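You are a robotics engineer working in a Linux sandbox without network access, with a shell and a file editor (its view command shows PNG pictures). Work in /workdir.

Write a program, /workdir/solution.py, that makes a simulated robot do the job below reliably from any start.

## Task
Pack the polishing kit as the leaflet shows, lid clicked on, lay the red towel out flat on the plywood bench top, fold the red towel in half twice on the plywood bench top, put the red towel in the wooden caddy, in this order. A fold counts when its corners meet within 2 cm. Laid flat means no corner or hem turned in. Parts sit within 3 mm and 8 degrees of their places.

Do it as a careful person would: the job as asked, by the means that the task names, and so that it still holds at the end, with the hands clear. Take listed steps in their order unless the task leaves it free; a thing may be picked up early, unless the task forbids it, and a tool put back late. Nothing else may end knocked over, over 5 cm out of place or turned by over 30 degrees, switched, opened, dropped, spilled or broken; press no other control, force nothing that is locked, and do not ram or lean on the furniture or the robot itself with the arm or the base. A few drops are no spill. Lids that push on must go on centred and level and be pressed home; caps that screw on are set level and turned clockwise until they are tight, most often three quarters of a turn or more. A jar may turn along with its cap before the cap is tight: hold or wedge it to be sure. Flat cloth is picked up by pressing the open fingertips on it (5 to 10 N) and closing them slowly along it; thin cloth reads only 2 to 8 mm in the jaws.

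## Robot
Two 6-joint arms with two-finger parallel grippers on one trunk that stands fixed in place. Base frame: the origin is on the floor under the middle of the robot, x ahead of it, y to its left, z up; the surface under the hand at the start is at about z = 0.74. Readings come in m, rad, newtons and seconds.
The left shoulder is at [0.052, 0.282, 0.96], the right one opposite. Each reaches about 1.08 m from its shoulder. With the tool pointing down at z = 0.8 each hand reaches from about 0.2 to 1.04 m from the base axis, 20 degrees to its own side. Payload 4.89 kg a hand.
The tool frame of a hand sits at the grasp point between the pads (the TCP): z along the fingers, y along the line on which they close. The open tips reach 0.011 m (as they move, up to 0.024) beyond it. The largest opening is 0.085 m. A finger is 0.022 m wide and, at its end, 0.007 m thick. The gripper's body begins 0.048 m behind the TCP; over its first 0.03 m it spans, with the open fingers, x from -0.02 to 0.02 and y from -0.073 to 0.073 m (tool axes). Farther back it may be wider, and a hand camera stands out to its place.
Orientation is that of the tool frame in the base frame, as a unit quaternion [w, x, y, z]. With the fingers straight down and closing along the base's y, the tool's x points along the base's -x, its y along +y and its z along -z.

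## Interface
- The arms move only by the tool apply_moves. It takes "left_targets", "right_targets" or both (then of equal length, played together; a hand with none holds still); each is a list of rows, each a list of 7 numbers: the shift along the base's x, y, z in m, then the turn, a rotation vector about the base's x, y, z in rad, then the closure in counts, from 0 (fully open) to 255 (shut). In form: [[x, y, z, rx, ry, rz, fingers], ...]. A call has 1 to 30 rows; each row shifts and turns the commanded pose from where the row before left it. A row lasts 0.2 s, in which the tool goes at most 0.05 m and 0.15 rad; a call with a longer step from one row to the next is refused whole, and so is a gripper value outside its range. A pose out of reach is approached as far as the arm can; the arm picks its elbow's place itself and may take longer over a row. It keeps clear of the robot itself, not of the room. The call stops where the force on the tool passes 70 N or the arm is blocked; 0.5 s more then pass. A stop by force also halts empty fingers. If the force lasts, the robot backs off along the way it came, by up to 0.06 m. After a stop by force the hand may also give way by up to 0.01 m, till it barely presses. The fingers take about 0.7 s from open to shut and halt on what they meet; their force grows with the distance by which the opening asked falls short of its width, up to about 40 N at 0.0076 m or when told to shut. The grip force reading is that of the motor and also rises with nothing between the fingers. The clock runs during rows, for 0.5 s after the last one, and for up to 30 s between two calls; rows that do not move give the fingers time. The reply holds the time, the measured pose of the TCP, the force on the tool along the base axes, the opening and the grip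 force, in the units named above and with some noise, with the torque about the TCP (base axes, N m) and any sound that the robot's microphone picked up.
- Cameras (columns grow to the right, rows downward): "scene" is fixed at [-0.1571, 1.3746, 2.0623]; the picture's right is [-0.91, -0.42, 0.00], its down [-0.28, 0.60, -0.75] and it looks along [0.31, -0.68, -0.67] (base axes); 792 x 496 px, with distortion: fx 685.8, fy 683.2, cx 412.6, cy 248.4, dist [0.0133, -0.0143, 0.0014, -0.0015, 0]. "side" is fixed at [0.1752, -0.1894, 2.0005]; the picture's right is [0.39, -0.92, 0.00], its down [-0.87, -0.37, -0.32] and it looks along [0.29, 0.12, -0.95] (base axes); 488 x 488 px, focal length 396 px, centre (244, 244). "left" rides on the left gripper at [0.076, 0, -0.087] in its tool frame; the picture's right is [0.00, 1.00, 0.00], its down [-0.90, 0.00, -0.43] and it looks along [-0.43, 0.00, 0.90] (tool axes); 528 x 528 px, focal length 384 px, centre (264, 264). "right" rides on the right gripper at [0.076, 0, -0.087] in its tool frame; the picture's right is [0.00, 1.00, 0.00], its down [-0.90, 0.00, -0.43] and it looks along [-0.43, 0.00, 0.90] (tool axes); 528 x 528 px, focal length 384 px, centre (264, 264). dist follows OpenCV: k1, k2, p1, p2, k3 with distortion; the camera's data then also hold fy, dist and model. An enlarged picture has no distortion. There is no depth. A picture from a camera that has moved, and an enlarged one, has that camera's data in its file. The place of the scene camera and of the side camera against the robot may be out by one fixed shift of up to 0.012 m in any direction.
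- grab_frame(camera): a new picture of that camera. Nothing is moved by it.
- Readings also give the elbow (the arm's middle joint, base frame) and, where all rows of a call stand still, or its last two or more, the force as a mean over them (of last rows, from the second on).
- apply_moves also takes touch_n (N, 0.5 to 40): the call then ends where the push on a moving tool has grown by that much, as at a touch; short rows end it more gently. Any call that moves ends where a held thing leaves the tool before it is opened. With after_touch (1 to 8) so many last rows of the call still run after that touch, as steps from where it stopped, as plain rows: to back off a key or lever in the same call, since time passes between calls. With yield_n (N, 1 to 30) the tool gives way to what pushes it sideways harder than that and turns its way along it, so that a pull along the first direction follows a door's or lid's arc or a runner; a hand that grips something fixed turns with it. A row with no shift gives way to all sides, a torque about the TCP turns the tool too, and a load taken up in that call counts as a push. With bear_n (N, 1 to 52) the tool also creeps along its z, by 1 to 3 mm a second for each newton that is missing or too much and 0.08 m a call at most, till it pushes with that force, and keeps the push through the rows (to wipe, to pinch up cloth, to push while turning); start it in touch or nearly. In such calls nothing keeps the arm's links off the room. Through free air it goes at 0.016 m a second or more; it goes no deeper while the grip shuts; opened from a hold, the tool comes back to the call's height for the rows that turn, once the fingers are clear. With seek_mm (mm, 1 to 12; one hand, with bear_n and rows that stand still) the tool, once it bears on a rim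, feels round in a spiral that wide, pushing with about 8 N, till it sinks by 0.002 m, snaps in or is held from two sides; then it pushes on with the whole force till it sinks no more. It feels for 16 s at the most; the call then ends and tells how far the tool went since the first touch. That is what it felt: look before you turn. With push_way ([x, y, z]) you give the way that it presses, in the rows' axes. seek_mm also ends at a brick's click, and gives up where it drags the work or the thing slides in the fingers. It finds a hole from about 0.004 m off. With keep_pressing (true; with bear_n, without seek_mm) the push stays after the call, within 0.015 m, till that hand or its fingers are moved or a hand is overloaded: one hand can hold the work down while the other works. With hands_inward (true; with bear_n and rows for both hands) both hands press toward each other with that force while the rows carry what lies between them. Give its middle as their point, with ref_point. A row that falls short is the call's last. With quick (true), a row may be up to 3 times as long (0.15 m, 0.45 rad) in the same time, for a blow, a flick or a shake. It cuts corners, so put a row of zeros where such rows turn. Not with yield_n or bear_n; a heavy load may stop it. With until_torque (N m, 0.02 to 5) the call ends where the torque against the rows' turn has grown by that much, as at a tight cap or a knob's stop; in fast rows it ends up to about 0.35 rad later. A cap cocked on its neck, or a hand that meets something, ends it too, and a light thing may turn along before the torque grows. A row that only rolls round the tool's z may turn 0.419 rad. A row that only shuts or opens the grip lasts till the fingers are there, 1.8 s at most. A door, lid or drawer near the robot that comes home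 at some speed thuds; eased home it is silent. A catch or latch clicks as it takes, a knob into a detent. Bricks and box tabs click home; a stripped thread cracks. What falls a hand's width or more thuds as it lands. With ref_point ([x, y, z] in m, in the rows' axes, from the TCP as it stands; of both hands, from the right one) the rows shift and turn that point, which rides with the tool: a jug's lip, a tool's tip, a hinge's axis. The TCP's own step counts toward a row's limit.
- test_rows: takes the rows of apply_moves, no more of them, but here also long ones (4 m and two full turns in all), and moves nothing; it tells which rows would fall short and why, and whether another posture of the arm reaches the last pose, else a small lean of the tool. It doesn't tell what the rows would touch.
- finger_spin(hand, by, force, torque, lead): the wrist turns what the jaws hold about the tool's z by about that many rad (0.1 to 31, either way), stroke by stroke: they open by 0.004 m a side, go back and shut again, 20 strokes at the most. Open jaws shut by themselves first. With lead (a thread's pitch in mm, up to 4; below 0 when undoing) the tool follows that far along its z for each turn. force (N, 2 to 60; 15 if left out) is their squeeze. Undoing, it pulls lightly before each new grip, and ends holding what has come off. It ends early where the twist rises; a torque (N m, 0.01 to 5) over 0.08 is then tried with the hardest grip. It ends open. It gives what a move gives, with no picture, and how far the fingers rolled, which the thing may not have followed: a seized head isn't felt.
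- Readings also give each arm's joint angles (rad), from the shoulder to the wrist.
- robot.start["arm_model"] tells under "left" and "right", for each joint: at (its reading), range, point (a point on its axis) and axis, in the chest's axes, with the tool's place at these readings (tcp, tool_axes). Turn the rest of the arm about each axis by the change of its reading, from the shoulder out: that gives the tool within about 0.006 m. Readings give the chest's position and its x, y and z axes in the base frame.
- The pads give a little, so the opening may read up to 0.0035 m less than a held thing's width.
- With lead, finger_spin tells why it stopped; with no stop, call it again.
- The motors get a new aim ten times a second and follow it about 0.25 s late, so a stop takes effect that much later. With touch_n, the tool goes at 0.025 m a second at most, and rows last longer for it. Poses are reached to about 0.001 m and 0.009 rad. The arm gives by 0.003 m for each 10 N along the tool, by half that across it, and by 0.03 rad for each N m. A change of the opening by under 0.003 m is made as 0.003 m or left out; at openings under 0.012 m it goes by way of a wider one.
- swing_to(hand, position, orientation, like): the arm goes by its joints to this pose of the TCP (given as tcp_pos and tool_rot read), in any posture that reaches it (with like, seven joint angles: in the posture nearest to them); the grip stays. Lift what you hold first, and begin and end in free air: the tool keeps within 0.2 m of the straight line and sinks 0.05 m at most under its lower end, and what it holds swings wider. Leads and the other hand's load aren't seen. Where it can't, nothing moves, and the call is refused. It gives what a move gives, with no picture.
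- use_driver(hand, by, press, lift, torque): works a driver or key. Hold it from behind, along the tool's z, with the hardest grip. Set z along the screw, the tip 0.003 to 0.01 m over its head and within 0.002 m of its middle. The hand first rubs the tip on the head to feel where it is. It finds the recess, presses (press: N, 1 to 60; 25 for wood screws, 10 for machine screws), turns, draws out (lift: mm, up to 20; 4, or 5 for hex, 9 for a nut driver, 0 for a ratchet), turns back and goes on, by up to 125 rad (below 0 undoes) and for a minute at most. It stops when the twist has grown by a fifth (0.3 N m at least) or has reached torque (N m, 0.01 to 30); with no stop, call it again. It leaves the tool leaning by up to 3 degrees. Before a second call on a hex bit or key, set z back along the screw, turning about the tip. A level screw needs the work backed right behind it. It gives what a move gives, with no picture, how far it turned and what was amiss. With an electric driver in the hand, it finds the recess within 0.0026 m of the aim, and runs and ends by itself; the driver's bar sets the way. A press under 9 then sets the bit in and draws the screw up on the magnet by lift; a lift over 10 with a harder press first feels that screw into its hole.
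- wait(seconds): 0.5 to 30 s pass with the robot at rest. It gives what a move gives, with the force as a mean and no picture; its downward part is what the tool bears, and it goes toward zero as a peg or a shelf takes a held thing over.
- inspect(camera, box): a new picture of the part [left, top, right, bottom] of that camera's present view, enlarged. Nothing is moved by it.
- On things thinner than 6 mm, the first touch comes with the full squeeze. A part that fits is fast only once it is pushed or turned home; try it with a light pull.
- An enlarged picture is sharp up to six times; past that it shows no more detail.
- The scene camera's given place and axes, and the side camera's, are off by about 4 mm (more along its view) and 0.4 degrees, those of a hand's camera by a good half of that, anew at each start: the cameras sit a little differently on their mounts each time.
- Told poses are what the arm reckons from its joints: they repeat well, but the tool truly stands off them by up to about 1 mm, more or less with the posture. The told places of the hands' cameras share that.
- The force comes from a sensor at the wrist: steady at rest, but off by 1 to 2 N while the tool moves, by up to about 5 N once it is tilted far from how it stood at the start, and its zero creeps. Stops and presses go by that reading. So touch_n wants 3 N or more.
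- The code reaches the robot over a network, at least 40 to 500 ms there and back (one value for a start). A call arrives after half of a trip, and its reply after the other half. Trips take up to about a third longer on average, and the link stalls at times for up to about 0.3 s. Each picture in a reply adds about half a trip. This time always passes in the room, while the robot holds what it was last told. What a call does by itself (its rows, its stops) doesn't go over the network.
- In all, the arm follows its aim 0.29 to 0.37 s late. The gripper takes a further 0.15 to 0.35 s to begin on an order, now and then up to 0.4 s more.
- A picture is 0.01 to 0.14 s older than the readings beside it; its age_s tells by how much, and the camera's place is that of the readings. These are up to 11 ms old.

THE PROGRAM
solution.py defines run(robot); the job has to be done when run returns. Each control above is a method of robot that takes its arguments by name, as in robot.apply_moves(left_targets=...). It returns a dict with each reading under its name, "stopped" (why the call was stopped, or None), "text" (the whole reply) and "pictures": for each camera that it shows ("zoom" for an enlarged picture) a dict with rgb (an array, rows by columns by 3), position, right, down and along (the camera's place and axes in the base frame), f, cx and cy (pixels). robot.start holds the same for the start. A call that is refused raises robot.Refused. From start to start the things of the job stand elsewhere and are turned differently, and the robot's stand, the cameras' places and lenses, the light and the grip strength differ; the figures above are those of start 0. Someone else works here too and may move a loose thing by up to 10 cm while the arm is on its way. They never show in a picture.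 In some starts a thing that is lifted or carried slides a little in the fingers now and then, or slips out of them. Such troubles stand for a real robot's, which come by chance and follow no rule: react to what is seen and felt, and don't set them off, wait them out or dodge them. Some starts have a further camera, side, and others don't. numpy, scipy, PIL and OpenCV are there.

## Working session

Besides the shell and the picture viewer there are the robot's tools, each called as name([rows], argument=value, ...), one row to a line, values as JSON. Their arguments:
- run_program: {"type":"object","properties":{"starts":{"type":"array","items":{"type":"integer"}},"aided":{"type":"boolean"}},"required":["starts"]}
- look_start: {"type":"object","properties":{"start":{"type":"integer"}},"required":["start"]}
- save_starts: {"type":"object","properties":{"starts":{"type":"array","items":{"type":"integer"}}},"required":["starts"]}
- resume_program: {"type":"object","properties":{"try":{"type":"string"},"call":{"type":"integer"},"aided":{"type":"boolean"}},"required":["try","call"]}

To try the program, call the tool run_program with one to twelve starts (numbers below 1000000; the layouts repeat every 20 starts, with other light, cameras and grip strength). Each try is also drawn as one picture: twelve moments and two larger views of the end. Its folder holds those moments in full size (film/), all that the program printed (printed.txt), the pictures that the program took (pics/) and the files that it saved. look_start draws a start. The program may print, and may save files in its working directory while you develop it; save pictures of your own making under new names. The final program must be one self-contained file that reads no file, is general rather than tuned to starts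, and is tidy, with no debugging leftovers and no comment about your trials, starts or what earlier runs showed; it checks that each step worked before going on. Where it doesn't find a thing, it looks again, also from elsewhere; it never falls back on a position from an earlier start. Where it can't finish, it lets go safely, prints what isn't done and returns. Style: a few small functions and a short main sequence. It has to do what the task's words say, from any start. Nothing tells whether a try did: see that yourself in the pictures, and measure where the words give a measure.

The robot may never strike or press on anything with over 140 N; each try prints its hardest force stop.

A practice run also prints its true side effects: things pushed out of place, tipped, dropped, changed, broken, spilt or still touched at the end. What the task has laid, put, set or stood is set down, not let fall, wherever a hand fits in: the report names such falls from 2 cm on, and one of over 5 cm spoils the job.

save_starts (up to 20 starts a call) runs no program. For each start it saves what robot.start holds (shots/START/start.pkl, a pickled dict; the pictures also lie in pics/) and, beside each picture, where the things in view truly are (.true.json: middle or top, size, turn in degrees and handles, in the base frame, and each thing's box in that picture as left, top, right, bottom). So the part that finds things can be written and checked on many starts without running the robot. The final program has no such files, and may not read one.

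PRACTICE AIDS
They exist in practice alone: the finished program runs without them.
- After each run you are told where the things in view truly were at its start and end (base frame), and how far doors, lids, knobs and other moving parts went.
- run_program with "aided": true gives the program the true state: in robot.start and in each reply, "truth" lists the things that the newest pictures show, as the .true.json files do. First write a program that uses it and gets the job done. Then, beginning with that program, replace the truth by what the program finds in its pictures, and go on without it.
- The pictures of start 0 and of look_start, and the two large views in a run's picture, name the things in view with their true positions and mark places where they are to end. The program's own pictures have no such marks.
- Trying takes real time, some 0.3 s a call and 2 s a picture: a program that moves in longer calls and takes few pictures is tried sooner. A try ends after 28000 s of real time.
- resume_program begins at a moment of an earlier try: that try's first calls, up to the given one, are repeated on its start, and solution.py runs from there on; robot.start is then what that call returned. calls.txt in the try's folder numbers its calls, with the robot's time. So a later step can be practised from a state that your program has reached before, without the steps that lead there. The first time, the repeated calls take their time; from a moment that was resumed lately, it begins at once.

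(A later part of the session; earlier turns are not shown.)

```bash
cd /workdir; cat src/b_vision.py; cat src/d_towel.py
```

```text
# ---------------------------------------------------------------- seeing

# log(red/green), log(green/blue) and log(green), each less that of the bench top: middle, spread
COLOURS = {
    "wood": ((0.01, 0.0, -0.15), (0.04, 0.07, 0.40)),
    "pale": ((-0.06, -0.09, 0.10), (0.03, 0.05, 0.25)),
    "tray": ((0.21, 0.0, -0.40), (0.06, 0.09, 0.30)),
    "towel": ((0.60, -0.27, -0.65), (0.20, 0.07, 0.45)),
    "yellow": ((0.04, 0.55, 0.0), (0.08, 0.16, 0.30)),
    "grey": ((-0.15, -0.28, 0.15), (0.05, 0.07, 0.35)),
    "black": ((-0.13, -0.28, -1.15), (0.09, 0.12, 0.45)),
    "red": ((0.52, 0.13, -1.00), (0.12, 0.12, 0.30)),
    "brown": ((0.27, 0.16, -1.10), (0.08, 0.12, 0.25)),
    "green": ((-0.33, 0.04, -0.90), (0.14, 0.09, 0.30)),
}


class View:
    """A picture of a hand camera; `mount` is the camera's shift and turn from its told place."""

    def __init__(self, picture, mount=np.zeros(6)):
        self.picture = picture
        self.remount(mount)
        light = np.log(cv2.GaussianBlur(picture["rgb"].astype(np.float32), (0, 0), 0.7) + 4)
        tint = np.dstack([light[..., 0] - light[..., 1], light[..., 1] - light[..., 2], light[..., 1]])
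        wood = (abs(tint[..., 0] - 0.13) < 0.13) & (abs(tint[..., 1] - 0.32) < 0.12) & (tint[..., 2] > 3.9)
        self.tint = tint - (np.median(tint[wood], axis=0) if wood.any() else np.float32([0.13, 0.31, 5.0]))
        odds = {name: (1 + (((self.tint - middle) / spread) ** 2).sum(axis=2) / 8) ** -6
                for name, (middle, spread) in COLOURS.items()}
        total = sum(odds.values())
        self.shares = {name: (odd / total).astype(np.float32) for name, odd in odds.items()}
        lacquer = cv2.GaussianBlur(self.shares["red"], (0, 0), 8) > 0.15    # its gloss and its shade count too
        self.shares["red"] += lacquer * (self.shares["towel"] + self.shares["brown"])
        self.shares["pale"] += self.shares["grey"]

    def remount(self, mount):
        axes = np.array([self.picture[name] for name in ("right", "down", "along")])
        self.place = self.picture["position"] + mount[:3] @ axes
        self.axes = Rotation.from_rotvec(mount[3:]).as_matrix() @ axes
        self.centre = np.array([self.picture["cx"], self.picture["cy"]]) - 0.5

    def pixel(self, points):
        seen = (points - self.place) @ self.axes.T
        return self.centre + self.picture["f"] * seen[..., :2] / np.maximum(seen[..., 2:], 0.01)

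    def point(self, pixel, z):
        """Where the ray of a pixel meets the level z."""
        ray = np.r_[(pixel - self.centre) / self.picture["f"], 1] @ self.axes
        return self.place + ray * (z - self.place[2]) / ray[2]

    def sample(self, image, points):
        where = self.pixel(points).astype(np.float32)
        return cv2.remap(image, where[..., 0], where[..., 1], cv2.INTER_LINEAR)

    def chart(self, image, corner, size, cell, height=0.0):
        """The image laid out on a level grid, rows along x and columns along y."""
        grid = np.moveaxis(np.indices(size), 0, -1) * cell + corner
        return self.sample(image, np.dstack([grid, np.full(size, BENCH + height)]))


def peak(scores, blur=1.0):
    """The highest score and its (row, column), to a fraction of a cell."""
    scores = np.pad(cv2.GaussianBlur(scores, (0, 0), blur), 1, mode="edge")
    row, column = np.array(np.unravel_index(scores[1:-1, 1:-1].argmax(), np.subtract(scores.shape, 2))) + 1
    lines = scores[row - 1:row + 2, column], scores[row, column - 1:column + 2]
    fine = [(c - a) / (2 * (2 * b - a - c) + 1e-9) for a, b, c in lines]
    return scores[row, column], np.array([row, column]) - 1 + fine


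# ---------------------------------------------------------------- the kit

@dataclass(eq=False)
class Part:
    name: str
    profile: list           # (height, radius, colour of the band below), from the foot up
    key: str                # the colour that gives it away
    sure: float             # the match from which on it counts as found
    grip: float             # height of the fingertips over its foot when it is held
    socket: float           # its socket's place along the caddy

    def __post_init__(self):
        self.radius, self.height = self.profile[0][1], self.profile[-1][0]


TIN = Part("wax tin", [(0, .026, None), (.02, .026, "green"), (.03, .026, None), (.03, .0245, None),
                       (.03, 0, "yellow")], "yellow", 0.55, 0.020, -0.0765)
LID = Part("tin lid", [(0, .028, None), (.01, .028, None), (.01, .0275, None), (.01, 0, "grey")],
           "grey", 0.55, 0.002, -0.0765)
BRUSH = Part("brush", [(0, .017, None), (.002, .016, None), (.017, .016, "red"), (.031, .0135, "red"),
                       (.042, .0155, "red"), (.066, .018, None), (.072, .016, "pale")], "red", 0.4, 0.026, -0.0135)
PHIAL = Part("phial", [(0, .014, None), (.0175, .014, "brown"), (.044, .014, None), (.0495, .014, "brown"),
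                       (.058, .0095, "brown"), (.072, .0095, "black")], "black", 0.3, 0.026, 0.0415)
STICK = Part("wax stick", [(0, .011, None), (.05, .011, "yellow")], "yellow", 0.55, 0.026, 0.0895)
KIT = [TIN, LID, BRUSH, PHIAL, STICK]
CHAMFER = 0.00125


def stencils(view, part, foot, axis, sunk):
    """For each colour of the part, weights that favour it where it would show and not round about."""
    side = unit(np.cross(axis, [0.3, 0.5, 0.01]))
    turns = np.linspace(0, 2 * np.pi, 32)
    circle = np.outer(np.cos(turns), side) + np.outer(np.sin(turns), np.cross(axis, side))
    rings = np.array([view.pixel(foot + max(height, sunk) * axis + radius * circle)
                      for height, radius, _ in part.profile])
    rim = int(np.clip(0.25 * np.ptp(rings[0], axis=0).max(), 2, 12))
    corner = np.floor(rings.min(axis=(0, 1))) - rim
    size = np.minimum(rings.max(axis=(0, 1)) - corner + rim + 1, 600).astype(int)
    drawing = np.zeros(size[::-1], np.uint8)
    colours = [colour or (None if axis[2] > 0.5 else "pale") for _, _, colour in part.profile]
    for band in range(1, len(rings))[::1 if (view.place - foot) @ axis > 0 else -1]:
        hull = cv2.convexHull(np.int32(16 * (rings[band - 1:band + 1] - corner).reshape(-1, 2)))
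        cv2.fillConvexPoly(drawing, hull, 1 + colours.index(colours[band]), shift=4)
    shown = {colour: drawing == 1 + colours.index(colour) for colour in colours[1:] if colour}
    trust = dict.fromkeys(shown, 1) | {"pale": 0.25 if axis[2] > 0.5 else 0.6}      # bristles turn grey in the shade
    area = max(sum(trust[colour] * shown[colour].sum() for colour in shown), 0.3 * np.count_nonzero(drawing), 1)
    return corner, size, {
        colour: np.float32((2 * mask - (ndimage.distance_transform_edt(~mask) <= rim)) * trust[colour] / area)
        for colour, mask in shown.items()}


def fit_part(view, part, foot, axis=UP, reach=12, rounds=3, sunk=0.0):
    """Shift the part on its level until it matches the picture best: (score up to 1, foot)."""
    for _ in range(rounds):
        corner, size, weights = stencils(view, part, foot, axis, sunk)
        crop = np.c_[np.eye(2), reach - corner]
        score, shift = peak(sum(
            cv2.matchTemplate(cv2.warpAffine(view.shares[colour], crop, tuple(size + 2 * reach)), weight, cv2.TM_CCORR)
            for colour, weight in weights.items()))
        middle = foot + axis * part.height / 2
        foot = foot + view.point(view.pixel(middle) + shift[::-1] - reach, middle[2]) - middle
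    return score, foot


def fit_lying(view, part, middle, angles=np.arange(0, 6.2, 0.39)):
    """The best match of the part on its side, near this middle and one of these directions: (score, foot, axis)."""
    def lying(angle, middle, reach):
        axis = np.r_[heading(angle), 0]
        score, foot = fit_part(view, part, middle - axis * part.height / 2, axis, reach, rounds=1)
        return score, angle, foot + axis * part.height / 2

    reach = int(0.025 * view.picture["f"] / np.linalg.norm(middle - view.place))
    score, angle, middle = max(lying(angle, middle, reach) for angle in angles)
    for step in (0.13, 0.04):
        score, angle, middle = max(lying(angle + turn * step, middle, 8) for turn in range(-2, 3))
    axis = np.r_[heading(angle), 0]
    return score, middle - axis * part.height / 2, axis


def spots(view, colour, height):
    """The middles of the patches of a colour, taken to lie at this height."""
    _, _, stats, middles = cv2.connectedComponentsWithStats(np.uint8(view.shares[colour] > 0.5))
    return [view.point(middle, BENCH + height) for middle, stat in zip(middles[1:], stats[1:])
            if 25 < stat[4] < 30000]


def find_caddy(view, packed):
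    """The caddy by its brown tray and walls, its dark empty sockets and the tin in it: (score, [x, y, yaw])."""
    cell, corner, size = 0.003, np.array([0.2, -0.9]), (320, 380)
    brown = view.chart(view.shares["tray"], corner, size, cell, BLOCK_TOP)
    dark = view.chart(np.clip(-view.tint[..., 2], 0, 0.8), corner, size, cell, BLOCK_TOP)
    tin = view.chart(view.shares[LID.key if LID in packed else TIN.key], corner, size, cell, SOCKET_FLOOR + TIN.height)
    grid = (np.moveaxis(np.indices((141, 141)), 0, -1) - 70) * cell

    def contrast(chart, inside, outside):
        return cv2.matchTemplate(chart, np.float32(inside / inside.sum() - outside / outside.sum()), cv2.TM_CCORR)

    def match(yaw):
        local = to_caddy(np.array([0, 0, yaw]), grid)
        beyond = (np.abs(local) - CADDY_HALF).max(axis=2)
        block = (local[..., 1] > BLOCK_EDGE) & (beyond < -0.008)
        scores = contrast(brown, (beyond < 0) & ~block, block | (abs(beyond - 0.014) < 0.008))
        for part in (TIN, BRUSH, PHIAL, STICK):
            rim = np.linalg.norm(local - [part.socket, SOCKET_ROW], axis=2) - part.radius - CHAMFER
            if part not in packed:
                scores += 0.25 * contrast(dark, abs(rim + 0.004) < 0.004, abs(rim - 0.004) < 0.004)
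            elif part is TIN:
                scores += 0.35 * contrast(tin, rim < -0.002, abs(rim - 0.008) < 0.006)
        score, where = peak(scores)
        return score, (*(corner + (where + 70) * cell), yaw)

    yaw = max(map(match, np.arange(-np.pi, np.pi, 0.08)))[1][2]
    score, caddy = max(map(match, yaw + np.arange(-0.06, 0.061, 0.01)))
    return score, np.array(caddy)


def caddy_stays(view, caddy):
    """Whether the socket block still shows where it was, with brown wood on both sides."""
    along = np.linspace(-0.105, 0.105, 60)
    agreement = []
    for row, height, brown in [(0.06, TRAY_FLOOR, 1), (0.081, BLOCK_TOP, 0), (0.143, BLOCK_TOP, 0),
                               (0.151, CADDY_TOP, 1)]:
        points = np.c_[from_caddy(caddy, np.c_[along, [row] * 60]), [BENCH + height] * 60]
        shown = (np.abs(view.pixel(points) - [264, 130]) < [255, 125]).all(axis=1)
        share = view.sample(view.shares["tray"] + view.shares["brown"], points[None])[0]
        agreement += list(np.abs(share - brown)[shown] < 0.5)
    return len(agreement) < 20 or np.mean(agreement) > 0.65


def fit_socket(view, part, guess, reach=0.012):
    """The rim of a part's socket near the guess: (share of the rim that shows, middle)."""
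    cell, radius = 0.0002, part.radius + CHAMFER
    half, free = int(radius / cell) + 6, int(reach / cell)
    corner = guess - (half + free) * cell
    chart = view.chart(view.tint[..., 2].copy(), corner, (2 * (half + free) + 1,) * 2, cell, BLOCK_TOP)
    slope = np.dstack(np.gradient(cv2.GaussianBlur(chart, (0, 0), 1.2)))
    slope /= np.linalg.norm(slope, axis=2, keepdims=True) + 0.004
    grid = (np.moveaxis(np.indices((2 * half + 1,) * 2), 0, -1) - half) * cell
    span = np.linalg.norm(grid, axis=2, keepdims=True) + 1e-9
    ring = np.exp(-0.5 * ((span - radius) / 0.0003) ** 2)
    score, where = peak(cv2.matchTemplate(slope, np.float32(ring * grid / span / ring.sum()), cv2.TM_CCORR))
    return score, corner + (where + half) * cell


def find_edges(view, room):
    """Note the bench's near and right edges and the leaflet's foot, as far as they show."""
    cell, corner, size = 0.004, np.array([0.2, -0.9]), (240, 280)
    seen = view.chart(np.ones(view.tint.shape[:2], np.float32), corner, size, cell) > 0.99
    grey = view.chart(view.shares["grey"] + view.shares["black"], corner, size, cell) > 0.5
    top = ndimage.binary_opening(seen & ~grey, iterations=3)
    pieces, _ = ndimage.label(top)
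    top = ndimage.binary_fill_holes(pieces == np.bincount(pieces[top]).argmax())
    near, right = top.argmax(axis=0), top.argmax(axis=1)
    room.front = corner[0] + cell * (2 + np.percentile(near[top.any(axis=0)], 40))
    first = int((room.front - corner[0]) / cell)
    room.wall = corner[1] + cell * (2 + np.percentile(right[first + 5:first + 50], 60))
    paper = view.chart(view.shares["grey"], corner, size, cell)[first + 80:first + 135, 100:200] > 0.5
    rows = np.flatnonzero(paper.mean(axis=1) > 0.25)
    room.leaflet = corner[0] + cell * (first + 80 + (rows[0] if len(rows) else 35))


def calibrate(sightings):
    """The camera mounting that brings together the sightings (view, pixel, z) of one point."""
    def errors(guess):
        misses = [guess[:6] / [0.0025, 0.0025, 0.003, 0.004, 0.004, 0.004]]
        for view, pixel, z in sightings:
            view.remount(guess[:6])
            point = view.point(pixel, z)
            misses.append((point[:2] - guess[6:]) / (0.003 * np.linalg.norm(point - view.place)))
        return np.concatenate(misses)

    view, pixel, z = sightings[-1]
    return least_squares(errors, np.r_[np.zeros(6), view.point(pixel, z)[:2]], x_scale=0.001).x[:6]


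# ---------------------------------------------------------------- seeing the towel

TOWEL = 0.326
DIAGONAL = TOWEL * np.sqrt(2)
LAYER = 0.0012                              # what one layer of cloth reads in the jaws
PINCH, INSET = 0.052, 0.042                 # a corner is gathered over this width, this far from its tip


def outline_in(view, height=0.002):
    """The outline of the towel as this picture shows it, in points a millimetre apart, or None."""
    cell, corner = 0.001, np.array([0.2, -0.8])
    mask = np.uint8(view.chart(view.shares["towel"], corner, (1000, 1500), cell, height) > 0.5)
    contours = [contour for contour in cv2.findContours(mask, cv2.RETR_EXTERNAL, cv2.CHAIN_APPROX_NONE)[0]
                if cv2.contourArea(contour) > 5000]
    return corner + cell * max(contours, key=cv2.contourArea)[:, 0, ::-1] if contours else None


def area_of(outline):
    return cv2.contourArea(np.float32(outline))


def box_of(outline):
    """The smallest rectangle round the outline: its middle and its half sides, the longer one first."""
    corners = cv2.boxPoints(cv2.minAreaRect(np.float32(outline))).astype(float)
    return corners.mean(axis=0), *sorted(np.diff(corners[:3], axis=0) / 2, key=np.linalg.norm, reverse=True)


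def look_down(job, hand, xy, span):
    """Bring this hand's camera over the point, high enough to take in a span; the other hand stands back."""
    offset = LENS + max(0.35, 1.45 * span) * np.array([-0.22, 0, 0.975])
    options = [(posed(at(xy), offset, (yaw, lean, 0)), 0.03 * abs(lean - 0.2) + 0.002 * abs(yaw))
               for yaw, lean in product((-0.5, 0, 0.5), LEANS)]
    job.arms.park(OTHER[hand])
    job.arms.travel({hand: job.room.best_pose(hand, options, OPEN)[0]}, 0.15, width=OPEN, rest=2)
    return job.look(hand)


def see_towel(job, hand, near, span):
    """The whole outline of the towel, which is first looked for near this point, and the view of it."""
    for y in (0.2, -0.1, 0.4, 0.1, 0.2):
        view = look_down(job, hand, near, span)
        outline = outline_in(view)
        if outline is not None and in_sight(view, np.c_[outline, [BENCH] * len(outline)]).all():
            return outline, view
        near, span = (job.room.front + 0.2, y) if outline is None else box_of(outline)[0], min(1.25 * span, 0.6)
    raise Trouble("cannot see the whole towel")


@dataclass
class Tip:
    """A point of the outline, the way from it into the cloth, and the angle of the outline there."""
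    point: np.ndarray
    inward: np.ndarray
    angle: float

    @classmethod
    def at(cls, outline, index):
        rays = np.roll(outline, -index, axis=0) - outline[index]
        beyond = np.flatnonzero(np.linalg.norm(rays, axis=1) > 0.045)
        first, second = unit(rays[beyond[0]]), unit(rays[beyond[-1]])
        return cls(outline[index], unit(first + second + 1e-9), np.arccos(np.clip(first @ second, -1, 1)))

    def inset(self, depth):
        return self.point + depth * self.inward


def tips_of(outline):
    """The ends of the outline's longest chord, and the points farthest to either side of it."""
    hull = cv2.convexHull(np.float32(outline), returnPoints=False)[:, 0]
    spans = np.linalg.norm(outline[hull, None] - outline[hull], axis=2)
    ends = hull[list(np.unravel_index(spans.argmax(), spans.shape))]
    aside = outline @ across(outline[ends[1]] - outline[ends[0]])
    return [[Tip.at(outline, index) for index in pair] for pair in (ends, (aside.argmin(), aside.argmax()))]


# ---------------------------------------------------------------- handling the towel

def share_out(points):
    """Which hand takes which of two points."""
    return dict(zip(HANDS, sorted(points, key=lambda point: -point[1] - 0.3 * point[0])))


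def tip_pose(point, angles):
    """The pose that has the lower edge of the shut fingertips at this point."""
    return posed(point + 0.011 * abs(np.sin(angles[1])) * UP, (0, 0, tip_reach(0.0)), angles)


def gap_between(left, right):
    """The room between the two hands and wrists at these poses."""
    first, second = [np.r_[hand_balls(pose, PINCH), arm_balls(hand, pose)[1]] for hand, pose in zip(HANDS, (left, right))]
    return (np.linalg.norm(first[:, None, :3] - second[:, :3], axis=2) - first[:, None, 3] - second[:, 3]).min()


def rate_routes(room, routes, turns=(-np.pi, 0, np.pi)):
    """Ways (worth, poses by hand) of following routes of (fingertip point, yaw), with the hands turned and leaning."""
    options = []
    for hand, route in routes.items():
        plans = [[tip_pose(point, (yaw + turn, lean, 0)) for point, yaw in route] for turn, lean in product(turns, LEANS)]
        rated = [(min(0.02, *(room.clearance(hand, pose, 0.03) for pose in poses)) - 0.015 * abs(poses[0][4])
                  - 0.002 * abs(poses[0][3]), poses) for poses in plans if max(abs(pose[3]) for pose in poses) < 2.2]
        options.append(sorted(rated, key=lambda option: -option[0])[:20])
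    for choice in product(*options):
        ratings, paths = zip(*choice)
        yield sum(ratings) + min(0.05, *map(gap_between, *paths)) - 0.05, dict(zip(routes, paths))


def plan_routes(job, routes, **options):
    """The best poses for these routes that the arms can follow."""
    refused = []
    for worth, plan in sorted(rate_routes(job.room, routes, **options), key=lambda way: -way[0]):
        angles = np.array([poses[0][3:] for poses in plan.values()])
        if worth > -0.04 and all(np.abs(angles - other).max() > 0.15 for other in refused):
            if job.arms.reaches({hand: [shifted(poses[0], 0.12 * UP), *poses] for hand, poses in plan.items()}):
                if refused or worth < -0.005: note("plan", float(worth), len(refused))  #D
                return plan
            refused.append(angles)
    raise Trouble("the towel lies out of reach")


def jaw_yaw(closing):
    """The yaw, within a quarter turn of zero, at which the jaws close along this direction."""
    return bearing(closing) % np.pi - np.pi / 2


def press_on(job, poses, width, force):
    """Set the fingertips on the cloth at these poses."""
    arms = job.arms
    arms.travel({hand: shifted(pose, 0.05 * UP) for hand, pose in poses.items()}, 0.12, width=width, rest=1)
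    arms.lead({hand: [shifted(pose, 0.006 * UP)] for hand, pose in poses.items()}, step=0.02)
    arms.jaws(list(poses), width, rows=6, bear_n=force, push_way=[0, 0, -1])


def drag(job, plan, width, force):
    """Slide the cloth under the fingertips from the first poses of the plan to the second."""
    arms = job.arms
    press_on(job, {hand: poses[0] for hand, poses in plan.items()}, width, force)
    arms.move({hand: [np.r_[poses[1][:2], arms.pose(hand)[2], poses[1][3:]]] for hand, poses in plan.items()},
              step=0.009, bear_n=force, push_way=[0, 0, -1])
    for _ in range(2):
        if arms.raise_by(list(plan), 0.04, step=0.02):
            break


def pinch(job, poses):
    """Gather the cloth between the fingertips at these poses; a hand that gets too little opens wider."""
    arms, empty, force = job.arms, list(poses), 7
    for wider in (0, 0.008, 0.016, 0.004):
        press_on(job, {hand: poses[hand] for hand in empty}, PINCH + wider, force)
        for _ in range(3):
            arms.asked.update({hand: min(OPEN, max(0.0, arms.width(hand))) for hand in empty})
            if arms.jaws(empty, 0.0, rows=9, bear_n=force, push_way=[0, 0, -1]):
                break
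        note("pinch", np.array([arms.width(hand) for hand in HANDS]))  #D
        empty = [hand for hand in empty if arms.width(hand) < 1.2 * LAYER]
        if not empty:
            return
    raise Trouble("the towel does not come between the fingers")


def hoist(job, routes):
    """Pinch the towel where both routes begin, lead it along them and let go; tell whether both hands kept hold."""
    arms, plan = job.arms, plan_routes(job, routes)
    pinch(job, {hand: poses[0] for hand, poses in plan.items()})
    for stage in range(1, len(plan[LEFT])):
        for _ in range(2):
            if arms.move({hand: [poses[stage]] for hand, poses in plan.items()}, step=0.015):
                break
        held = min(map(arms.width, HANDS)) > LAYER / 2
        if not held: note("lost", stage, np.array([arms.width(hand) for hand in HANDS]))  #D
        if not held and routes[LEFT][stage][0][2] < BENCH + 0.03:
            break
    arms.jaws(HANDS, 0.045, rows=4)
    arms.move({hand: [shifted(arms.pose(hand), height * UP) for height in (0.01, 0.02, 0.05)] for hand in HANDS},
              step=0.02)
    return held


def homeward(room, spots, length):
    """Where two opposite corners go, this far apart, for the towel to lie square at its folding place."""
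    chord = spots[LEFT] - spots[RIGHT]
    reach = length / 2 * unit(np.copysign(1, chord))
    return {hand: room.home() + SIDE[hand] * reach for hand in HANDS}


def tent(job, ends):
    """Lift the towel by two opposite corners, so that the other two fall out, and set it down again."""
    spots = share_out([tip.inset(INSET) for tip in ends])
    goals = homeward(job.room, spots, np.linalg.norm(spots[LEFT] - spots[RIGHT]))
    first, last = [jaw_yaw(across(places[LEFT] - places[RIGHT])) for places in (spots, goals)]
    last += np.pi * round((first - last) / np.pi)
    stations = [(0, 0), (0, 0.025), (0.2, 0.015), (0.45, 0.015), (0.7, 0.015), (1, 0.015), (1, 0.14), (1, 0.005)]
    return hoist(job, {hand: [(at(spots[hand] + share * (goals[hand] - spots[hand]), height),
                               first + share * (last - first)) for share, height in stations] for hand in HANDS})


def drape(job, tips):
    """Hang the towel from two neighbouring corners, so that every roll falls out, and draw it out on the bench."""
    spots = share_out([tip.inset(INSET) for tip in tips])
    chord, middle = spots[LEFT] - spots[RIGHT], (spots[LEFT] + spots[RIGHT]) / 2
    turn, routes = bearing(ASIDE) - bearing(chord), {}
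    sense = np.sign(across(chord) @ (tips[0].inward + tips[1].inward))
    for hand, spot in spots.items():
        yaw = jaw_yaw(across(min(tips, key=lambda tip: np.linalg.norm(tip.point - spot)).inward))
        side = job.room.home() + SIDE[hand] * np.linalg.norm(chord) / 2 * ASIDE
        routes[hand] = [(at(spot), yaw), (at(spot, 0.025), yaw), (at(spot + sense * 0.1 * unit(across(chord)), 0.2), yaw)]
        routes[hand] += [(at(side + sense * ahead * AHEAD, height), yaw + 0.7 * turn) for ahead, height in
                         [(-0.19, 0.35), (-0.19, 0.305), (-0.13, 0.275), (-0.06, 0.22), (0.11, 0.04), (0.16, 0.01)]]
    return hoist(job, routes)


def smooth(job, tips, force):
    """Draw two opposite corners apart under the fingertips."""
    spots = share_out([tip.inset(0.03) for tip in tips])
    goals = homeward(job.room, spots, DIAGONAL - 0.06)
    routes = {hand: [(at(spots[hand]), 0), (at(goals[hand]), 0)] for hand in HANDS}
    drag(job, plan_routes(job, routes, turns=np.arange(-1.6, 1.7, 0.4)), 0.0, force)


def oddness(tips):
    """How unlike the two ends of a free hem these tips are."""
    length = np.linalg.norm(tips[0].point - tips[1].point)
    return sum(abs(tip.angle - np.pi / 2) for tip in tips) + 10 * abs(length - TOWEL)


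def spread(job):
    """Open the towel out and smooth it until it lies as a full square."""
    middle, lifted, strokes = (job.room.front + 0.21, 0.2), False, 0
    for _ in range(18):
        outline, _ = see_towel(job, LEFT, middle, DIAGONAL)
        (ends, sides), middle = tips_of(outline), box_of(outline)[0]
        covered = area_of(outline) / TOWEL ** 2
        sharp = max(tip.angle for tip in sides) < 1.85
        stretched = np.linalg.norm(ends[1].point - ends[0].point) > DIAGONAL - 0.025
        tw('spread', outline)  #D
        if sharp and covered > max(0.96 - 0.004 * strokes, 0.915):
            return
        if strokes % 6 == 3 and covered < 0.9 and not lifted:
            lifted = drape(job, min(product(ends, sides), key=oddness))
        elif stretched and not (sharp or lifted):
            lifted = tent(job, ends)
        else:
            smooth(job, sides if sharp or lifted else ends, 4 if strokes < 3 else 8)
            lifted, strokes = False, strokes + 1
    raise Trouble("the towel does not lie flat")
```

```bash
cd /workdir; cat src/c_kit.py; cat devlib.py; cat tmp/ed.py
```

```text
# ---------------------------------------------------------------- finding the kit

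class Job:
    """The robot and all that it has found out."""

    def __init__(self, robot):
        self.robot, self.arms, self.room = robot, Arms(robot), Room()
        self.mounts = {hand: np.zeros(6) for hand in HANDS}
        self.packed = []
        self.grip = None

    def look(self, hand=RIGHT):
        return View(self.robot.grab_frame(camera=hand)["pictures"][hand], self.mounts[hand])

    def look_from(self, pose):
        self.arms.travel({RIGHT: pose}, 0.125, rest=2, width=OPEN)
        return self.look()


def in_sight(view, points):
    """Whether the points lie within the picture and clear of the open fingers."""
    column, row = view.pixel(points).T
    return (abs(column - 264) < 250) & (10 < row) & (row < np.where(abs(column - 264) < 100, 450, 310))


def find_part(view, room, part):
    """The part's foot and axis as this picture shows them, or None."""
    fits = []
    for spot in spots(view, part.key, 0.6 * part.height):
        if in_sight(view, spot) and room.front < spot[0] < room.leaflet + 0.03 and spot[1] > room.wall:
            on_tin = part is LID and TIN in room.places and np.linalg.norm((spot - room.places[TIN][0])[:2]) < 0.03
            ground = at(spot, SOCKET_FLOOR + 0.026 if on_tin else room.level(spot))
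            fits.append((*fit_part(view, part, ground, reach=25), UP))
            if part is not LID:
                fits.append(fit_lying(view, part, ground + part.radius * UP))
    if part is STICK and TIN in room.places:
        fits = [fit for fit in fits if np.linalg.norm(fit[1] + fit[2] * 0.025 - room.places[TIN][0] - 0.025 * UP) > 0.03]
    fits = [fit for fit in fits if fit[1][0] < room.leaflet - 0.012]
    score, *place = max(fits, key=lambda fit: fit[0] + 0.05 * fit[2][2], default=(0,))
    return place if score > part.sure else None


def track(view, part, place, within):
    """The part's place as a close picture shows it; it must still be about where it was."""
    foot, axis = place
    if axis[2] > 0.5:
        score, *found = *fit_part(view, part, foot, reach=30), UP
    else:
        score, *found = fit_lying(view, part, foot + axis * part.height / 2, [bearing(axis)])
    note("track", part, float(score), found[0] - foot)  #D
    if score < 0.55 * part.sure or np.linalg.norm(found[0] - foot) > within:
        raise Trouble(f"the {part.name} is not where it was")
    return found


def survey(job):
    """Look over the bench from several places until the caddy and all loose parts are found."""
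    room, views = job.room, []
    room.caddy, room.places, room.towel = None, {}, []
    for ahead, y, z, yaw in [(0.15, -0.3, 1.2, 0), (0.1, 0, 1.17, 0), (0.22, -0.18, 1.15, 0.7),
                             (0.04, -0.35, 1.15, 0), (0.1, 0.08, 1.08, 0.6)]:
        views.append(job.look_from((room.front + ahead, y, z, yaw + 0.15 * (room.setbacks % 3), -0.05, 0)))
        if room.caddy is None and (found := find_caddy(views[-1], job.packed))[0] > 0.65:
            room.caddy = found[1]
            room.places.update({part: (seat_of(room, part), UP) for part in job.packed})
        for part in KIT:
            if part not in room.places and (place := find_part(views[-1], room, part)):
                room.places[part] = place
        cloth = views[-1].chart(views[-1].shares["towel"], (0, -1), (60, 90), 0.02)
        room.towel += list(0.02 * np.argwhere(cloth > 0.9) - (0, 1))
        if room.caddy is not None and len(room.places) == len(KIT):
            break
    if room.caddy is None:
        raise Trouble("cannot see the caddy")
    for part in KIT[len(job.packed):][:1]:
        if part not in room.places:
            raise Trouble(f"cannot see the {part.name}")
    return views


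def calibrate_camera(job):
    """Look at the tin with the hand turned several ways, to learn how the camera really sits."""
    views, (foot, _) = survey(job), job.room.places[TIN]
    for yaw in (-1.6, 1.6, 0):
        options = [(posed(foot, (0.02, 0, 0.14), (turn, lean, 0)), 0.03 * abs(lean) + 0.004 * abs(turn - yaw))
                   for turn, lean in product(YAWS, LEANS)]
        views.append(job.look_from(job.room.best_pose(RIGHT, options, OPEN)[0]))
    fits = [(view, *fit_part(view, TIN, foot)) for view in views]
    tops = [(view, place + TIN.height * UP) for view, score, place in fits if score > 0.7]
    if min(score for _, score, _ in fits[-3:]) < 0.7 or np.ptp([top for _, top in tops], axis=0).max() > 0.015:
        raise Trouble("the tin did not stay in one place")
    job.mounts[RIGHT] = calibrate([(view, view.pixel(top), top[2]) for view, top in tops])


# ---------------------------------------------------------------- handling the kit

YAWS = np.arange(-2.2, 2.21, 0.2)
LEANS = np.arange(-0.6, 0.61, 0.1)


@dataclass
class Grip:
    """A part in the right hand: its foot and its axis in the tool frame."""
    part: Part
    foot: np.ndarray
    axis: np.ndarray

    @classmethod
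    def at(cls, part, place, pose):
        back = attitude(pose[3:]).inv()
        return cls(part, back.apply(place[0] - pose[:3]), back.apply(place[1].copy()))

    def place(self, pose):
        turn = attitude(pose[3:])
        return pose[:3] + turn.apply(self.foot), turn.apply(self.axis)

    def upright(self, foot, yaw):
        """The pose that stands the part on this point."""
        return posed(foot, self.foot, (yaw, np.arctan2(self.axis[0], -self.axis[2]), 0))


def grasp_pose(part, place, angles):
    """The pose that has the fingertips on both sides of the part."""
    foot, axis = place
    corner = 0.011 * abs(np.sin(angles[1]))
    if axis[2] > 0.5:
        tips = foot + (part.grip + corner) * UP
    else:
        tips = foot + axis * (0.5 * part.height - 0.002) + (0.003 + corner - part.radius) * UP
    return posed(tips, (0, 0, tip_reach(2 * part.radius)), angles)


def seat_of(room, part):
    """Where the part's foot is to end."""
    return at(from_caddy(room.caddy, [part.socket, SOCKET_ROW]), SOCKET_FLOOR + 0.022 * (part is LID))


def plan_seating(room, part):
    """Angles of the hand for taking the standing part and for seating it, with one lean for both."""
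    plans = []
    for lean in LEANS:
        (take, first), (put, second) = [
            room.best_pose(RIGHT, [(grasp_pose(part, place, (yaw, lean, 0)), 0.002 * abs(yaw)) for yaw in YAWS],
                           2 * part.radius + spare, ignore)
            for place, spare, ignore in [(room.places[part], 0.016, [part]),
                                         ((seat_of(room, part), UP), 0.008, [part, TIN, "caddy"])]]
        plans.append((min(first, second) + 0.2 * (first + second) - 0.025 * abs(lean), take[3:], put[3:]))
    return max(plans, key=lambda plan: plan[0])[1:]


def sight_seat(job, part, angles):
    """Look at the part's socket, or at the tin for the lid, from close by."""
    seat = seat_of(job.room, part)
    view = job.look_from(shifted(grasp_pose(part, (seat, UP), angles), 0.09 * UP))
    if part is LID:
        score, middle = fit_part(view, TIN, at(seat, SOCKET_FLOOR), reach=20, sunk=BLOCK_TOP - SOCKET_FLOOR)
    else:
        score, middle = fit_socket(view, part, seat[:2])
    if score < 0.55:
        raise Trouble(f"the place for the {part.name} is not where it was")
    job.room.caddy[:2] += middle[:2] - seat[:2]


def take(job, part, angles):
    """Come down on the part in stages, looking at it each time, and grip it."""
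    arms, room, width = job.arms, job.room, 2 * part.radius + 0.016
    for over in (0.1, 0.06):
        view = job.look_from(shifted(grasp_pose(part, room.places[part], angles), over * UP))
        room.places[part] = track(view, part, room.places[part], 0.014)
    pose = grasp_pose(part, room.places[part], angles)
    arms.go(RIGHT, shifted(pose, 0.06 * UP), width=width, rest=2)
    if not (arms.go(RIGHT, pose, step=0.01, touch_n=4) and arms.settle(RIGHT, pose)):
        raise Trouble(f"the way down to the {part.name} is blocked")
    if room.places[part][1][2] > 0.5:
        track(job.look(), part, room.places[part], 0.008)
    arms.jaws([RIGHT], 2 * part.radius - 0.003, rows=3)
    arms.jaws([RIGHT], 2 * part.radius - 0.016, rows=3)
    if abs(arms.width(RIGHT) - 2 * part.radius + 0.002) > 0.006:
        raise Trouble(f"the {part.name} is not in the hand")
    job.grip = Grip.at(part, room.places.pop(part), pose)
    job.grip.foot[1] = 0


def lift_needed(room, grip, pose):
    """How far the pose must rise for hand and part to clear what is under them, even if the part slides down."""
    (foot, axis), part, radius = grip.place(pose), grip.part, grip.part.radius
    slide = min(0.016, part.height - part.grip)
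    ends = np.array([foot, foot + axis * part.height]) + (radius * abs(axis[2]) - slide) * UP
    balls = np.r_[hand_balls(pose, 2 * radius), np.c_[ends, [radius] * 2]]
    lifts = [np.where(aside < balls[:, 3] + 0.012, balls[:, 3] + 0.008 - above, -1)
             for aside, above in room.obstacles(balls)]
    return max(np.max(lifts), BENCH + room.level(foot) + 0.004 - (balls[-2:, 2] - radius).min(),
               BENCH + 0.003 - (balls[:-2, 2] - balls[:-2, 3]).min())


def carry(job, goal):
    """Bring the held part over the goal, slowly and no higher than the things on the way need."""
    room, grip, start, routes = job.room, job.grip, job.arms.pose(RIGHT), []
    way = goal - start
    count = 3 + int(max(np.linalg.norm(way[:2]) / 0.015, np.abs(way[3:]).sum() / 0.12))
    share = np.linspace(0, 1, count)
    for bulge, skew in [(0, 1), *product((-0.16, -0.1, -0.05, 0.05, 0.1, 0.16), (0.6, 1.6))]:
        poses = start + np.outer(share, way)
        poses[:, :2] += np.outer(bulge * np.sin(np.pi * share ** skew), across(heading(bearing(way))))
        heights = poses[:, 2] + [lift_needed(room, grip, pose) for pose in poses]
        steps = np.abs(np.subtract.outer(range(count), range(count)))
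        poses[:, 2] = (heights - 0.012 * np.maximum(steps - 1, 0)).max(axis=1)
        feet = np.array([grip.place(pose)[0] for pose in poses])
        tight = min(min(room.clearance(RIGHT, pose, 2 * grip.part.radius) for pose in poses[1:-1:2]),
                    feet[1:, 0].min() - room.front - 0.03, 0)
        length = np.linalg.norm(np.diff(poses[:, :2], axis=0), axis=1).sum()
        routes.append((length * (np.mean(feet[:, 2]) - BENCH + 0.03) - tight, poses))
    _, poses = min(routes, key=lambda route: route[0])
    if not (job.arms.go(RIGHT, *poses, step=0.024, rest=1) and job.arms.settle(RIGHT, poses[-1])):
        raise Trouble(f"the {grip.part.name} slipped out")


def lower(job, pose, force):
    """Come straight down until something bears; give how far over the pose that was."""
    job.arms.go(RIGHT, shifted(pose, -0.007 * UP), step=0.002, touch_n=force)
    return job.arms.pose(RIGHT)[2] - pose[2]


def let_go(job):
    """Open the right hand a little and lift it clear."""
    arms, job.grip = job.arms, None
    arms.jaws([RIGHT], min(OPEN, arms.width(RIGHT) + 0.012), rows=3)
    for _ in range(2):
        if arms.raise_by([RIGHT], max(0, BENCH + 0.125 - arms.pose(RIGHT)[2]), step=0.02):
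            break


def free_spot(room, near):
    """A clear place on the bench, in easy reach and not far from this point."""
    points = np.array([at(xy) for xy in product(np.arange(room.front + 0.12, min(room.leaflet - 0.15, 0.76), 0.02),
                                                np.arange(room.wall + 0.25, 0.05, 0.02))])
    gaps = [aside for aside, _ in room.obstacles(points, ["caddy"])]
    gaps.append((np.abs(to_caddy(room.caddy, points[:, :2])) - CADDY_HALF).max(axis=1))
    gaps += [np.linalg.norm(points[:, :2] - point, axis=1) + 0.03 for point in room.towel]
    return points[np.argmax(np.minimum(np.min(gaps, axis=0), 0.09) - 0.1 * np.linalg.norm(points - near, axis=1))]


def grasps_along(part, place, leans):
    """Poses with these leans that take a fallen part by its sides."""
    yaws = [yaw for yaw in bearing(place[1]) + np.pi * np.arange(-1, 2) if abs(yaw) < 2.3]
    return [grasp_pose(part, place, (yaw, lean, 0)) for yaw, lean in product(yaws, leans)]


def righting_grasp(room, part, place):
    """The best pose for taking a fallen part so that the hand can tip it upright, and its worth."""
    options = [(pose, 0) for pose in grasps_along(part, place, (1.07, -0.5))
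               if pose[4] * heading(pose[3]) @ place[1][:2] > 0]
    return room.best_pose(RIGHT, options, 2 * part.radius + 0.016, [part], enough=0.01)


def set_aside(job, standing=True):
    """Put the held part down at a clear place: on its foot, or on its side so that it can be stood up from there."""
    room, grip, pose = job.room, job.grip, job.arms.pose(RIGHT)
    spot, middle = free_spot(room, pose[:3]), grip.foot + grip.axis * grip.part.height / 2
    if standing:
        options = [(grip.upright(spot, yaw), 0.002 * abs(yaw - pose[3])) for yaw in YAWS]
    else:
        goals = [posed(spot + grip.part.radius * UP, middle, (yaw, pose[4], 0)) for yaw in YAWS]
        options = [(goal, 0.001 * abs(goal[3]) - 2 * righting_grasp(room, grip.part, grip.place(goal))[1])
                   for goal in goals]
    goal, _ = room.best_pose(RIGHT, options, 2 * grip.part.radius + 0.012)
    carry(job, goal)
    lower(job, goal, 5)
    note("aside", job.arms.pose(RIGHT)[:3] - goal[:3], goal)  #D
    let_go(job)
    room.caddy = None


def stand_up(job, part):
    """Stand a fallen part on its foot, or else lay it where there is room to do that."""
    room, place = job.room, job.room.places[part]
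    pose, worth = righting_grasp(room, part, place)
    if worth < 0.004:
        options = [(pose, 0.02 * abs(pose[4])) for pose in grasps_along(part, place, LEANS)]
        pose, _ = room.best_pose(RIGHT, options, 2 * part.radius + 0.016, [part])
    note("stand", part, place[0], place[1], worth, pose)  #D
    take(job, part, pose[3:])
    set_aside(job, standing=worth >= 0.004)


def seat_part(job, yaw):
    """Carry the held part to its seat and set it in."""
    arms, part = job.arms, job.grip.part
    home = job.grip.upright(seat_of(job.room, part), yaw)
    carry(job, home)
    view = job.look()
    inhand(job, view, job.grip)  #D
    if not caddy_stays(view, job.room.caddy):
        raise Trouble("the caddy has moved")
    short = lower(job, home, 12)
    if abs(short) > 0.003: note("down", part, short)  #D
    if short > 0.004:
        arms.jaws([RIGHT], arms.asked[RIGHT], rows=2, bear_n=12, seek_mm=4, push_way=[0, 0, -1])
        note("seek", part, arms.pose(RIGHT)[:3] - home[:3])  #D
        if arms.pose(RIGHT)[2] - home[2] > 0.008:
            raise Trouble(f"the {part.name} does not go in")
        job.room.caddy[:2] += 0.5 * (arms.pose(RIGHT) - home)[:2]
    let_go(job)


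def press_home(job, part, angles):
    """Feel with the fingertips whether the part sits at its depth; the lid is pressed until it clicks."""
    arms, width = job.arms, 0.026 if part in (TIN, LID) else 0.0
    pose = posed(seat_of(job.room, part) + part.height * UP, (0, 0, tip_reach(width)), angles)
    pose[2] += 0.011 * abs(np.sin(angles[1]))
    arms.travel({RIGHT: shifted(pose, 0.025 * UP)}, 0.125, width=width, rest=2)
    proud = lower(job, pose, 5)
    if abs(proud) > 0.003: note("top", part, proud)  #D
    for force in (35, 48):
        if part is LID and -0.005 < proud < 0.006 and (force == 35 or not arms.clicked):
            arms.jaws([RIGHT], width, rows=8, bear_n=force, push_way=[0, 0, -1])
    arms.raise_by([RIGHT], 0.006, step=0.003)
    let_go(job)
    return -0.005 < proud < 0.006 and (part is not LID or arms.clicked)


def pack(job, part):
    """One try at getting the part into its place, or at least to where it can be taken."""
    room, (foot, axis) = job.room, job.room.places[part]
    if axis[2] < 0.5:
        return stand_up(job, part)
    taking, putting = plan_seating(room, part)
    if room.level(foot) < BLOCK_TOP:
        sight_seat(job, part, putting)
        job.arms.clicked = False
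        take(job, part, taking)
        seat_part(job, putting[0])
        if not press_home(job, part, putting):
            raise Trouble(f"the {part.name} does not sit in its place")
    elif np.linalg.norm((foot - seat_of(room, part))[:2]) > 0.012 or not press_home(job, part, putting):
        take(job, part, taking)
        return set_aside(job)
    room.places[part] = (seat_of(room, part), UP)
    job.packed.append(part)


def put_away(job):
    """After a mishap, set down whatever is still held; all must then be looked for afresh."""
    try:
        if job.grip and job.arms.width(RIGHT) > 2 * job.grip.part.radius - 0.008:
            set_aside(job)
    except Trouble as trouble:
        print("Also:", trouble)
    let_go(job)
    job.room.caddy = None


def pack_kit(job):
    job.arms.move({LEFT: [PARKED[LEFT]], RIGHT: [(0.48, -0.3, 1.2, 0, 0, 0)]}, rest=1)
    find_edges(job.look(), job.room)
    for _ in range(20):
        try:
            if not job.mounts[RIGHT].any():
                calibrate_camera(job)
            if job.room.caddy is None or KIT[len(job.packed)] not in job.room.places:
                survey(job)
            pack(job, KIT[len(job.packed)])
        except Trouble as trouble:
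            print("Trying again:", trouble)
            job.room.setbacks += 1
            put_away(job)
        if len(job.packed) == len(KIT):
            return
    raise Trouble(f"the {KIT[len(job.packed)].name} is not in its place")


import pickle
np.set_printoptions(precision=4, suppress=True, linewidth=150, legacy='1.25')
def thing(truth,name,key='centre'):
    truth=truth['things'] if isinstance(truth,dict) else truth
    return next((t for t in truth if t['name']==name and key in t),None)
def fmt(a):
    if isinstance(a,Part): return a.name
    if isinstance(a,np.ndarray): return str((a*1000).round(1) if np.abs(a).max()<0.2 else a.round(2))
    if isinstance(a,float): return f'{a:.3f}'
    return str(a)
class Spy:
    n=0
    def __init__(s,r): s.r=r; s.start=r.start; s.Refused=r.Refused
    def __getattr__(s,k):
        def f(**a):
            Spy.n+=1; o=getattr(s.r,k)(**a); Spy.last=o
            snd=[l for l in o['text'].split('\n') if any(w in l.lower() for w in ('sound','hear','click','thud'))]
            if snd or (o.get('stopped') and 'touch_n' not in a): note('!',k,o['stopped'],[x[:120] for x in snd])
            return o
        return f
import builtins
def log(*a):
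    with open('log.txt','a') as f: builtins.print(*a,file=f)
def print(*a): log(f'#{Spy.n}',*a); builtins.print(f'#{Spy.n}',*a)
def note(*a): log(f'#{Spy.n}',*map(fmt,a))
TRUE={'wax tin':'wax tin','tin lid':'tin lid','brush':'round waxing brush','phial':'phial of polish','wax stick':'carnauba stick'}
def inhand(job,view,grip):
    pose=job.arms.pose(RIGHT); foot,axis=grip.place(pose); back=attitude(pose[3:]).inv()
    sc,f=fit_part(view,grip.part,foot,axis,reach=30)
    t=thing(Spy.last['truth'],TRUE[grip.part.name]) if 'truth' in Spy.last else None
    if np.linalg.norm(f-foot)>0.003 or (t and np.linalg.norm(np.array(t["centre"])-foot-axis*grip.part.height/2)>0.002): note("inhand",grip.part,float(sc),back.apply(f-foot),*( ('true',back.apply(np.array(t['centre'])-foot-axis*grip.part.height/2),np.diff(t['foot_top_z'])) if t else ()))
def snap(job,size=0.45):
    c=job.robot.start['pictures'].get('scene')
    if c is None: c=getattr(job,'scene',None) or job.robot.grab_frame(camera='scene')['pictures']['scene']; job.scene=c
    p=(job.arms.pose(RIGHT)[:3]*0.7+job.arms.pose(LEFT)[:3]*0.3) if job.arms.pose(RIGHT)[1]>-0.15 else job.arms.pose(RIGHT)[:3]
    p[2]=0.83; d=p-c['position']; z=d@c['along']; u=c['cx']+c['f']*(d@c['right'])/z; v=c['cy']+c['f']*(d@c['down'])/z; h=size/z*c['f']/2
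    job.robot.inspect(camera='scene',box=[int(max(u-h,0)),int(max(v-h,0)),int(min(u+h,792)),int(min(v+h,496))])
    t=thing(Spy.last['truth'],'red towel') if 'truth' in Spy.last else None
    if t: log('      hang',(1000*(np.array(t['own_corners'])-[*job.arms.pose(RIGHT)[:2],0.74])).round().astype(int).tolist())
def tw(tag,outline=None):
    t=thing(Spy.last['truth'],'red towel') if 'truth' in Spy.last else None
    extra=''
    if outline is not None:
        m,a,b=box_of(outline); extra='box %dx%d fill %.3f area %.3f'%(2000*np.linalg.norm(a),2000*np.linalg.norm(b),area_of(outline)/4/np.linalg.norm(a)/np.linalg.norm(b),area_of(outline)/TOWEL**2)
    if not t: return note(tag,extra)
    c=np.array(t['own_corners']); D=lambda i,j:int(1000*np.linalg.norm(c[i,:2]-c[j,:2])); I=lambda v:np.round(1000*v).astype(int).tolist()
    pairs=[(i,j) for i in range(4) for j in range(i) if D(i,j)<120]
    if len(pairs)>2: o=np.argsort(c[:,2]); extra+=' GAP %d %s'%(max(D(i,j) for i in range(4) for j in range(i)),I((c[o[1:]]-c[o[0]])[:,:2]))
    elif pairs: extra+=' GAP %d %s'%(max(D(*p) for p in pairs),[I(np.diff(c[sorted(p,key=lambda i:c[i,2])],axis=0)[0,:2]) for p in pairs])
    else: extra+=' diag %d %d'%(D(0,2),D(1,3))
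    note(tag,'open',t['lies_open'],'top',int(1000*(t['top_z']-0.74)),extra)
def prepare(robot):
    job=Job(Spy(robot)); job.packed=list(KIT) if robot.start['time']>1 else []
    job.arms.travel({LEFT: PARKED[LEFT], RIGHT: (0.48, -0.3, 1.2, 0, 0, 0)}, rest=1,width=OPEN)
    find_edges(job.look(), job.room); survey(job)
    return job
def quick(robot):
    job=Job(Spy(robot)); job.packed=list(KIT)
    tr=job.robot.grab_frame(camera='scene')['truth']; T=lambda n,k='centre':thing(tr,n,k)
    job.scene=Spy.last['pictures']['scene']
    room=job.room; b=T('plywood bench top','top'); room.front=b['top'][0]-0.35; room.wall=b['top'][1]-0.595; room.leaflet=room.front+0.46
    c=T('wooden caddy'); room.caddy=np.array([*c['centre'][:2],np.radians(c['yaw'])])
    for p in KIT:
        t=T(TRUE[p.name])
        if t: room.places[p]=(np.array([*t['centre'][:2],t['foot_top_z'][0]]),UP)
    return job

HOMEY=0
def true_corners():
    t=thing(Spy.last['truth'],'red towel') if 'truth' in Spy.last else None
    return np.array(t['own_corners']) if t else np.zeros((4,3))
def mark(job):
    job.robot.grab_frame(camera='scene'); c=true_corners(); o=np.argsort(c[:,0]); job.ref=(c,sorted(o[:2],key=lambda i:c[i,1])+sorted(o[2:],key=lambda i:c[i,1]))
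def rel(tag,job):
    h=RIGHT; job.robot.inspect(camera=h,box=[114,200,414,500]); p=job.arms.pose(h); p=p[:3]+attitude(p[3:]).apply([0,0,0.024]); c0,o=job.ref; c=true_corners(); d=(c-[*p[:2],0.74])[o]*1000
    I=lambda v:np.round(v).astype(int)
    log('   ',tag,'w',round(job.arms.width(LEFT)*1000,1),round(job.arms.width(RIGHT)*1000,1),'x',I(d[:,0]),'y',I(d[:,1]),'z',I(d[:,2]),'far moved',I(1000*(c-c0)[o[2:],:2]).tolist())
def resumed(robot):
    robot=Spy(robot); robot.start=robot.wait(seconds=0.5)
    tr=robot.grab_frame(camera='scene')['truth']; T=lambda n,k='centre':thing(tr,n,k)
    job=Job(robot); job.packed=list(KIT); job.scene=Spy.last['pictures']['scene']
    room=job.room; b=T('plywood bench top','top'); job.true_front=room.front=b['top'][0]-0.35; room.wall=b['top'][1]-0.595; room.leaflet=room.front+0.46
    c=T('wooden caddy'); room.caddy=np.array([*c['centre'][:2],np.radians(c['yaw'])])
    room.places={p:(seat_of(room,p),UP) for p in KIT}
    return job
def showlog(): builtins.print(open('log.txt').read())
def sub(f,old,new):
    f='/workdir/src/'+f; s=open(f).read(); assert s.count(old)==1,(f,s.count(old),old[:60]); open(f,'w').write(s.replace(old,new))
def between(f,a,b,new):
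    g='/workdir/src/'+f; s=open(g).read(); i=s.index(a); j=s.index(b,i) if b else len(s); open(g,'w').write(s[:i]+new+s[j:])
```

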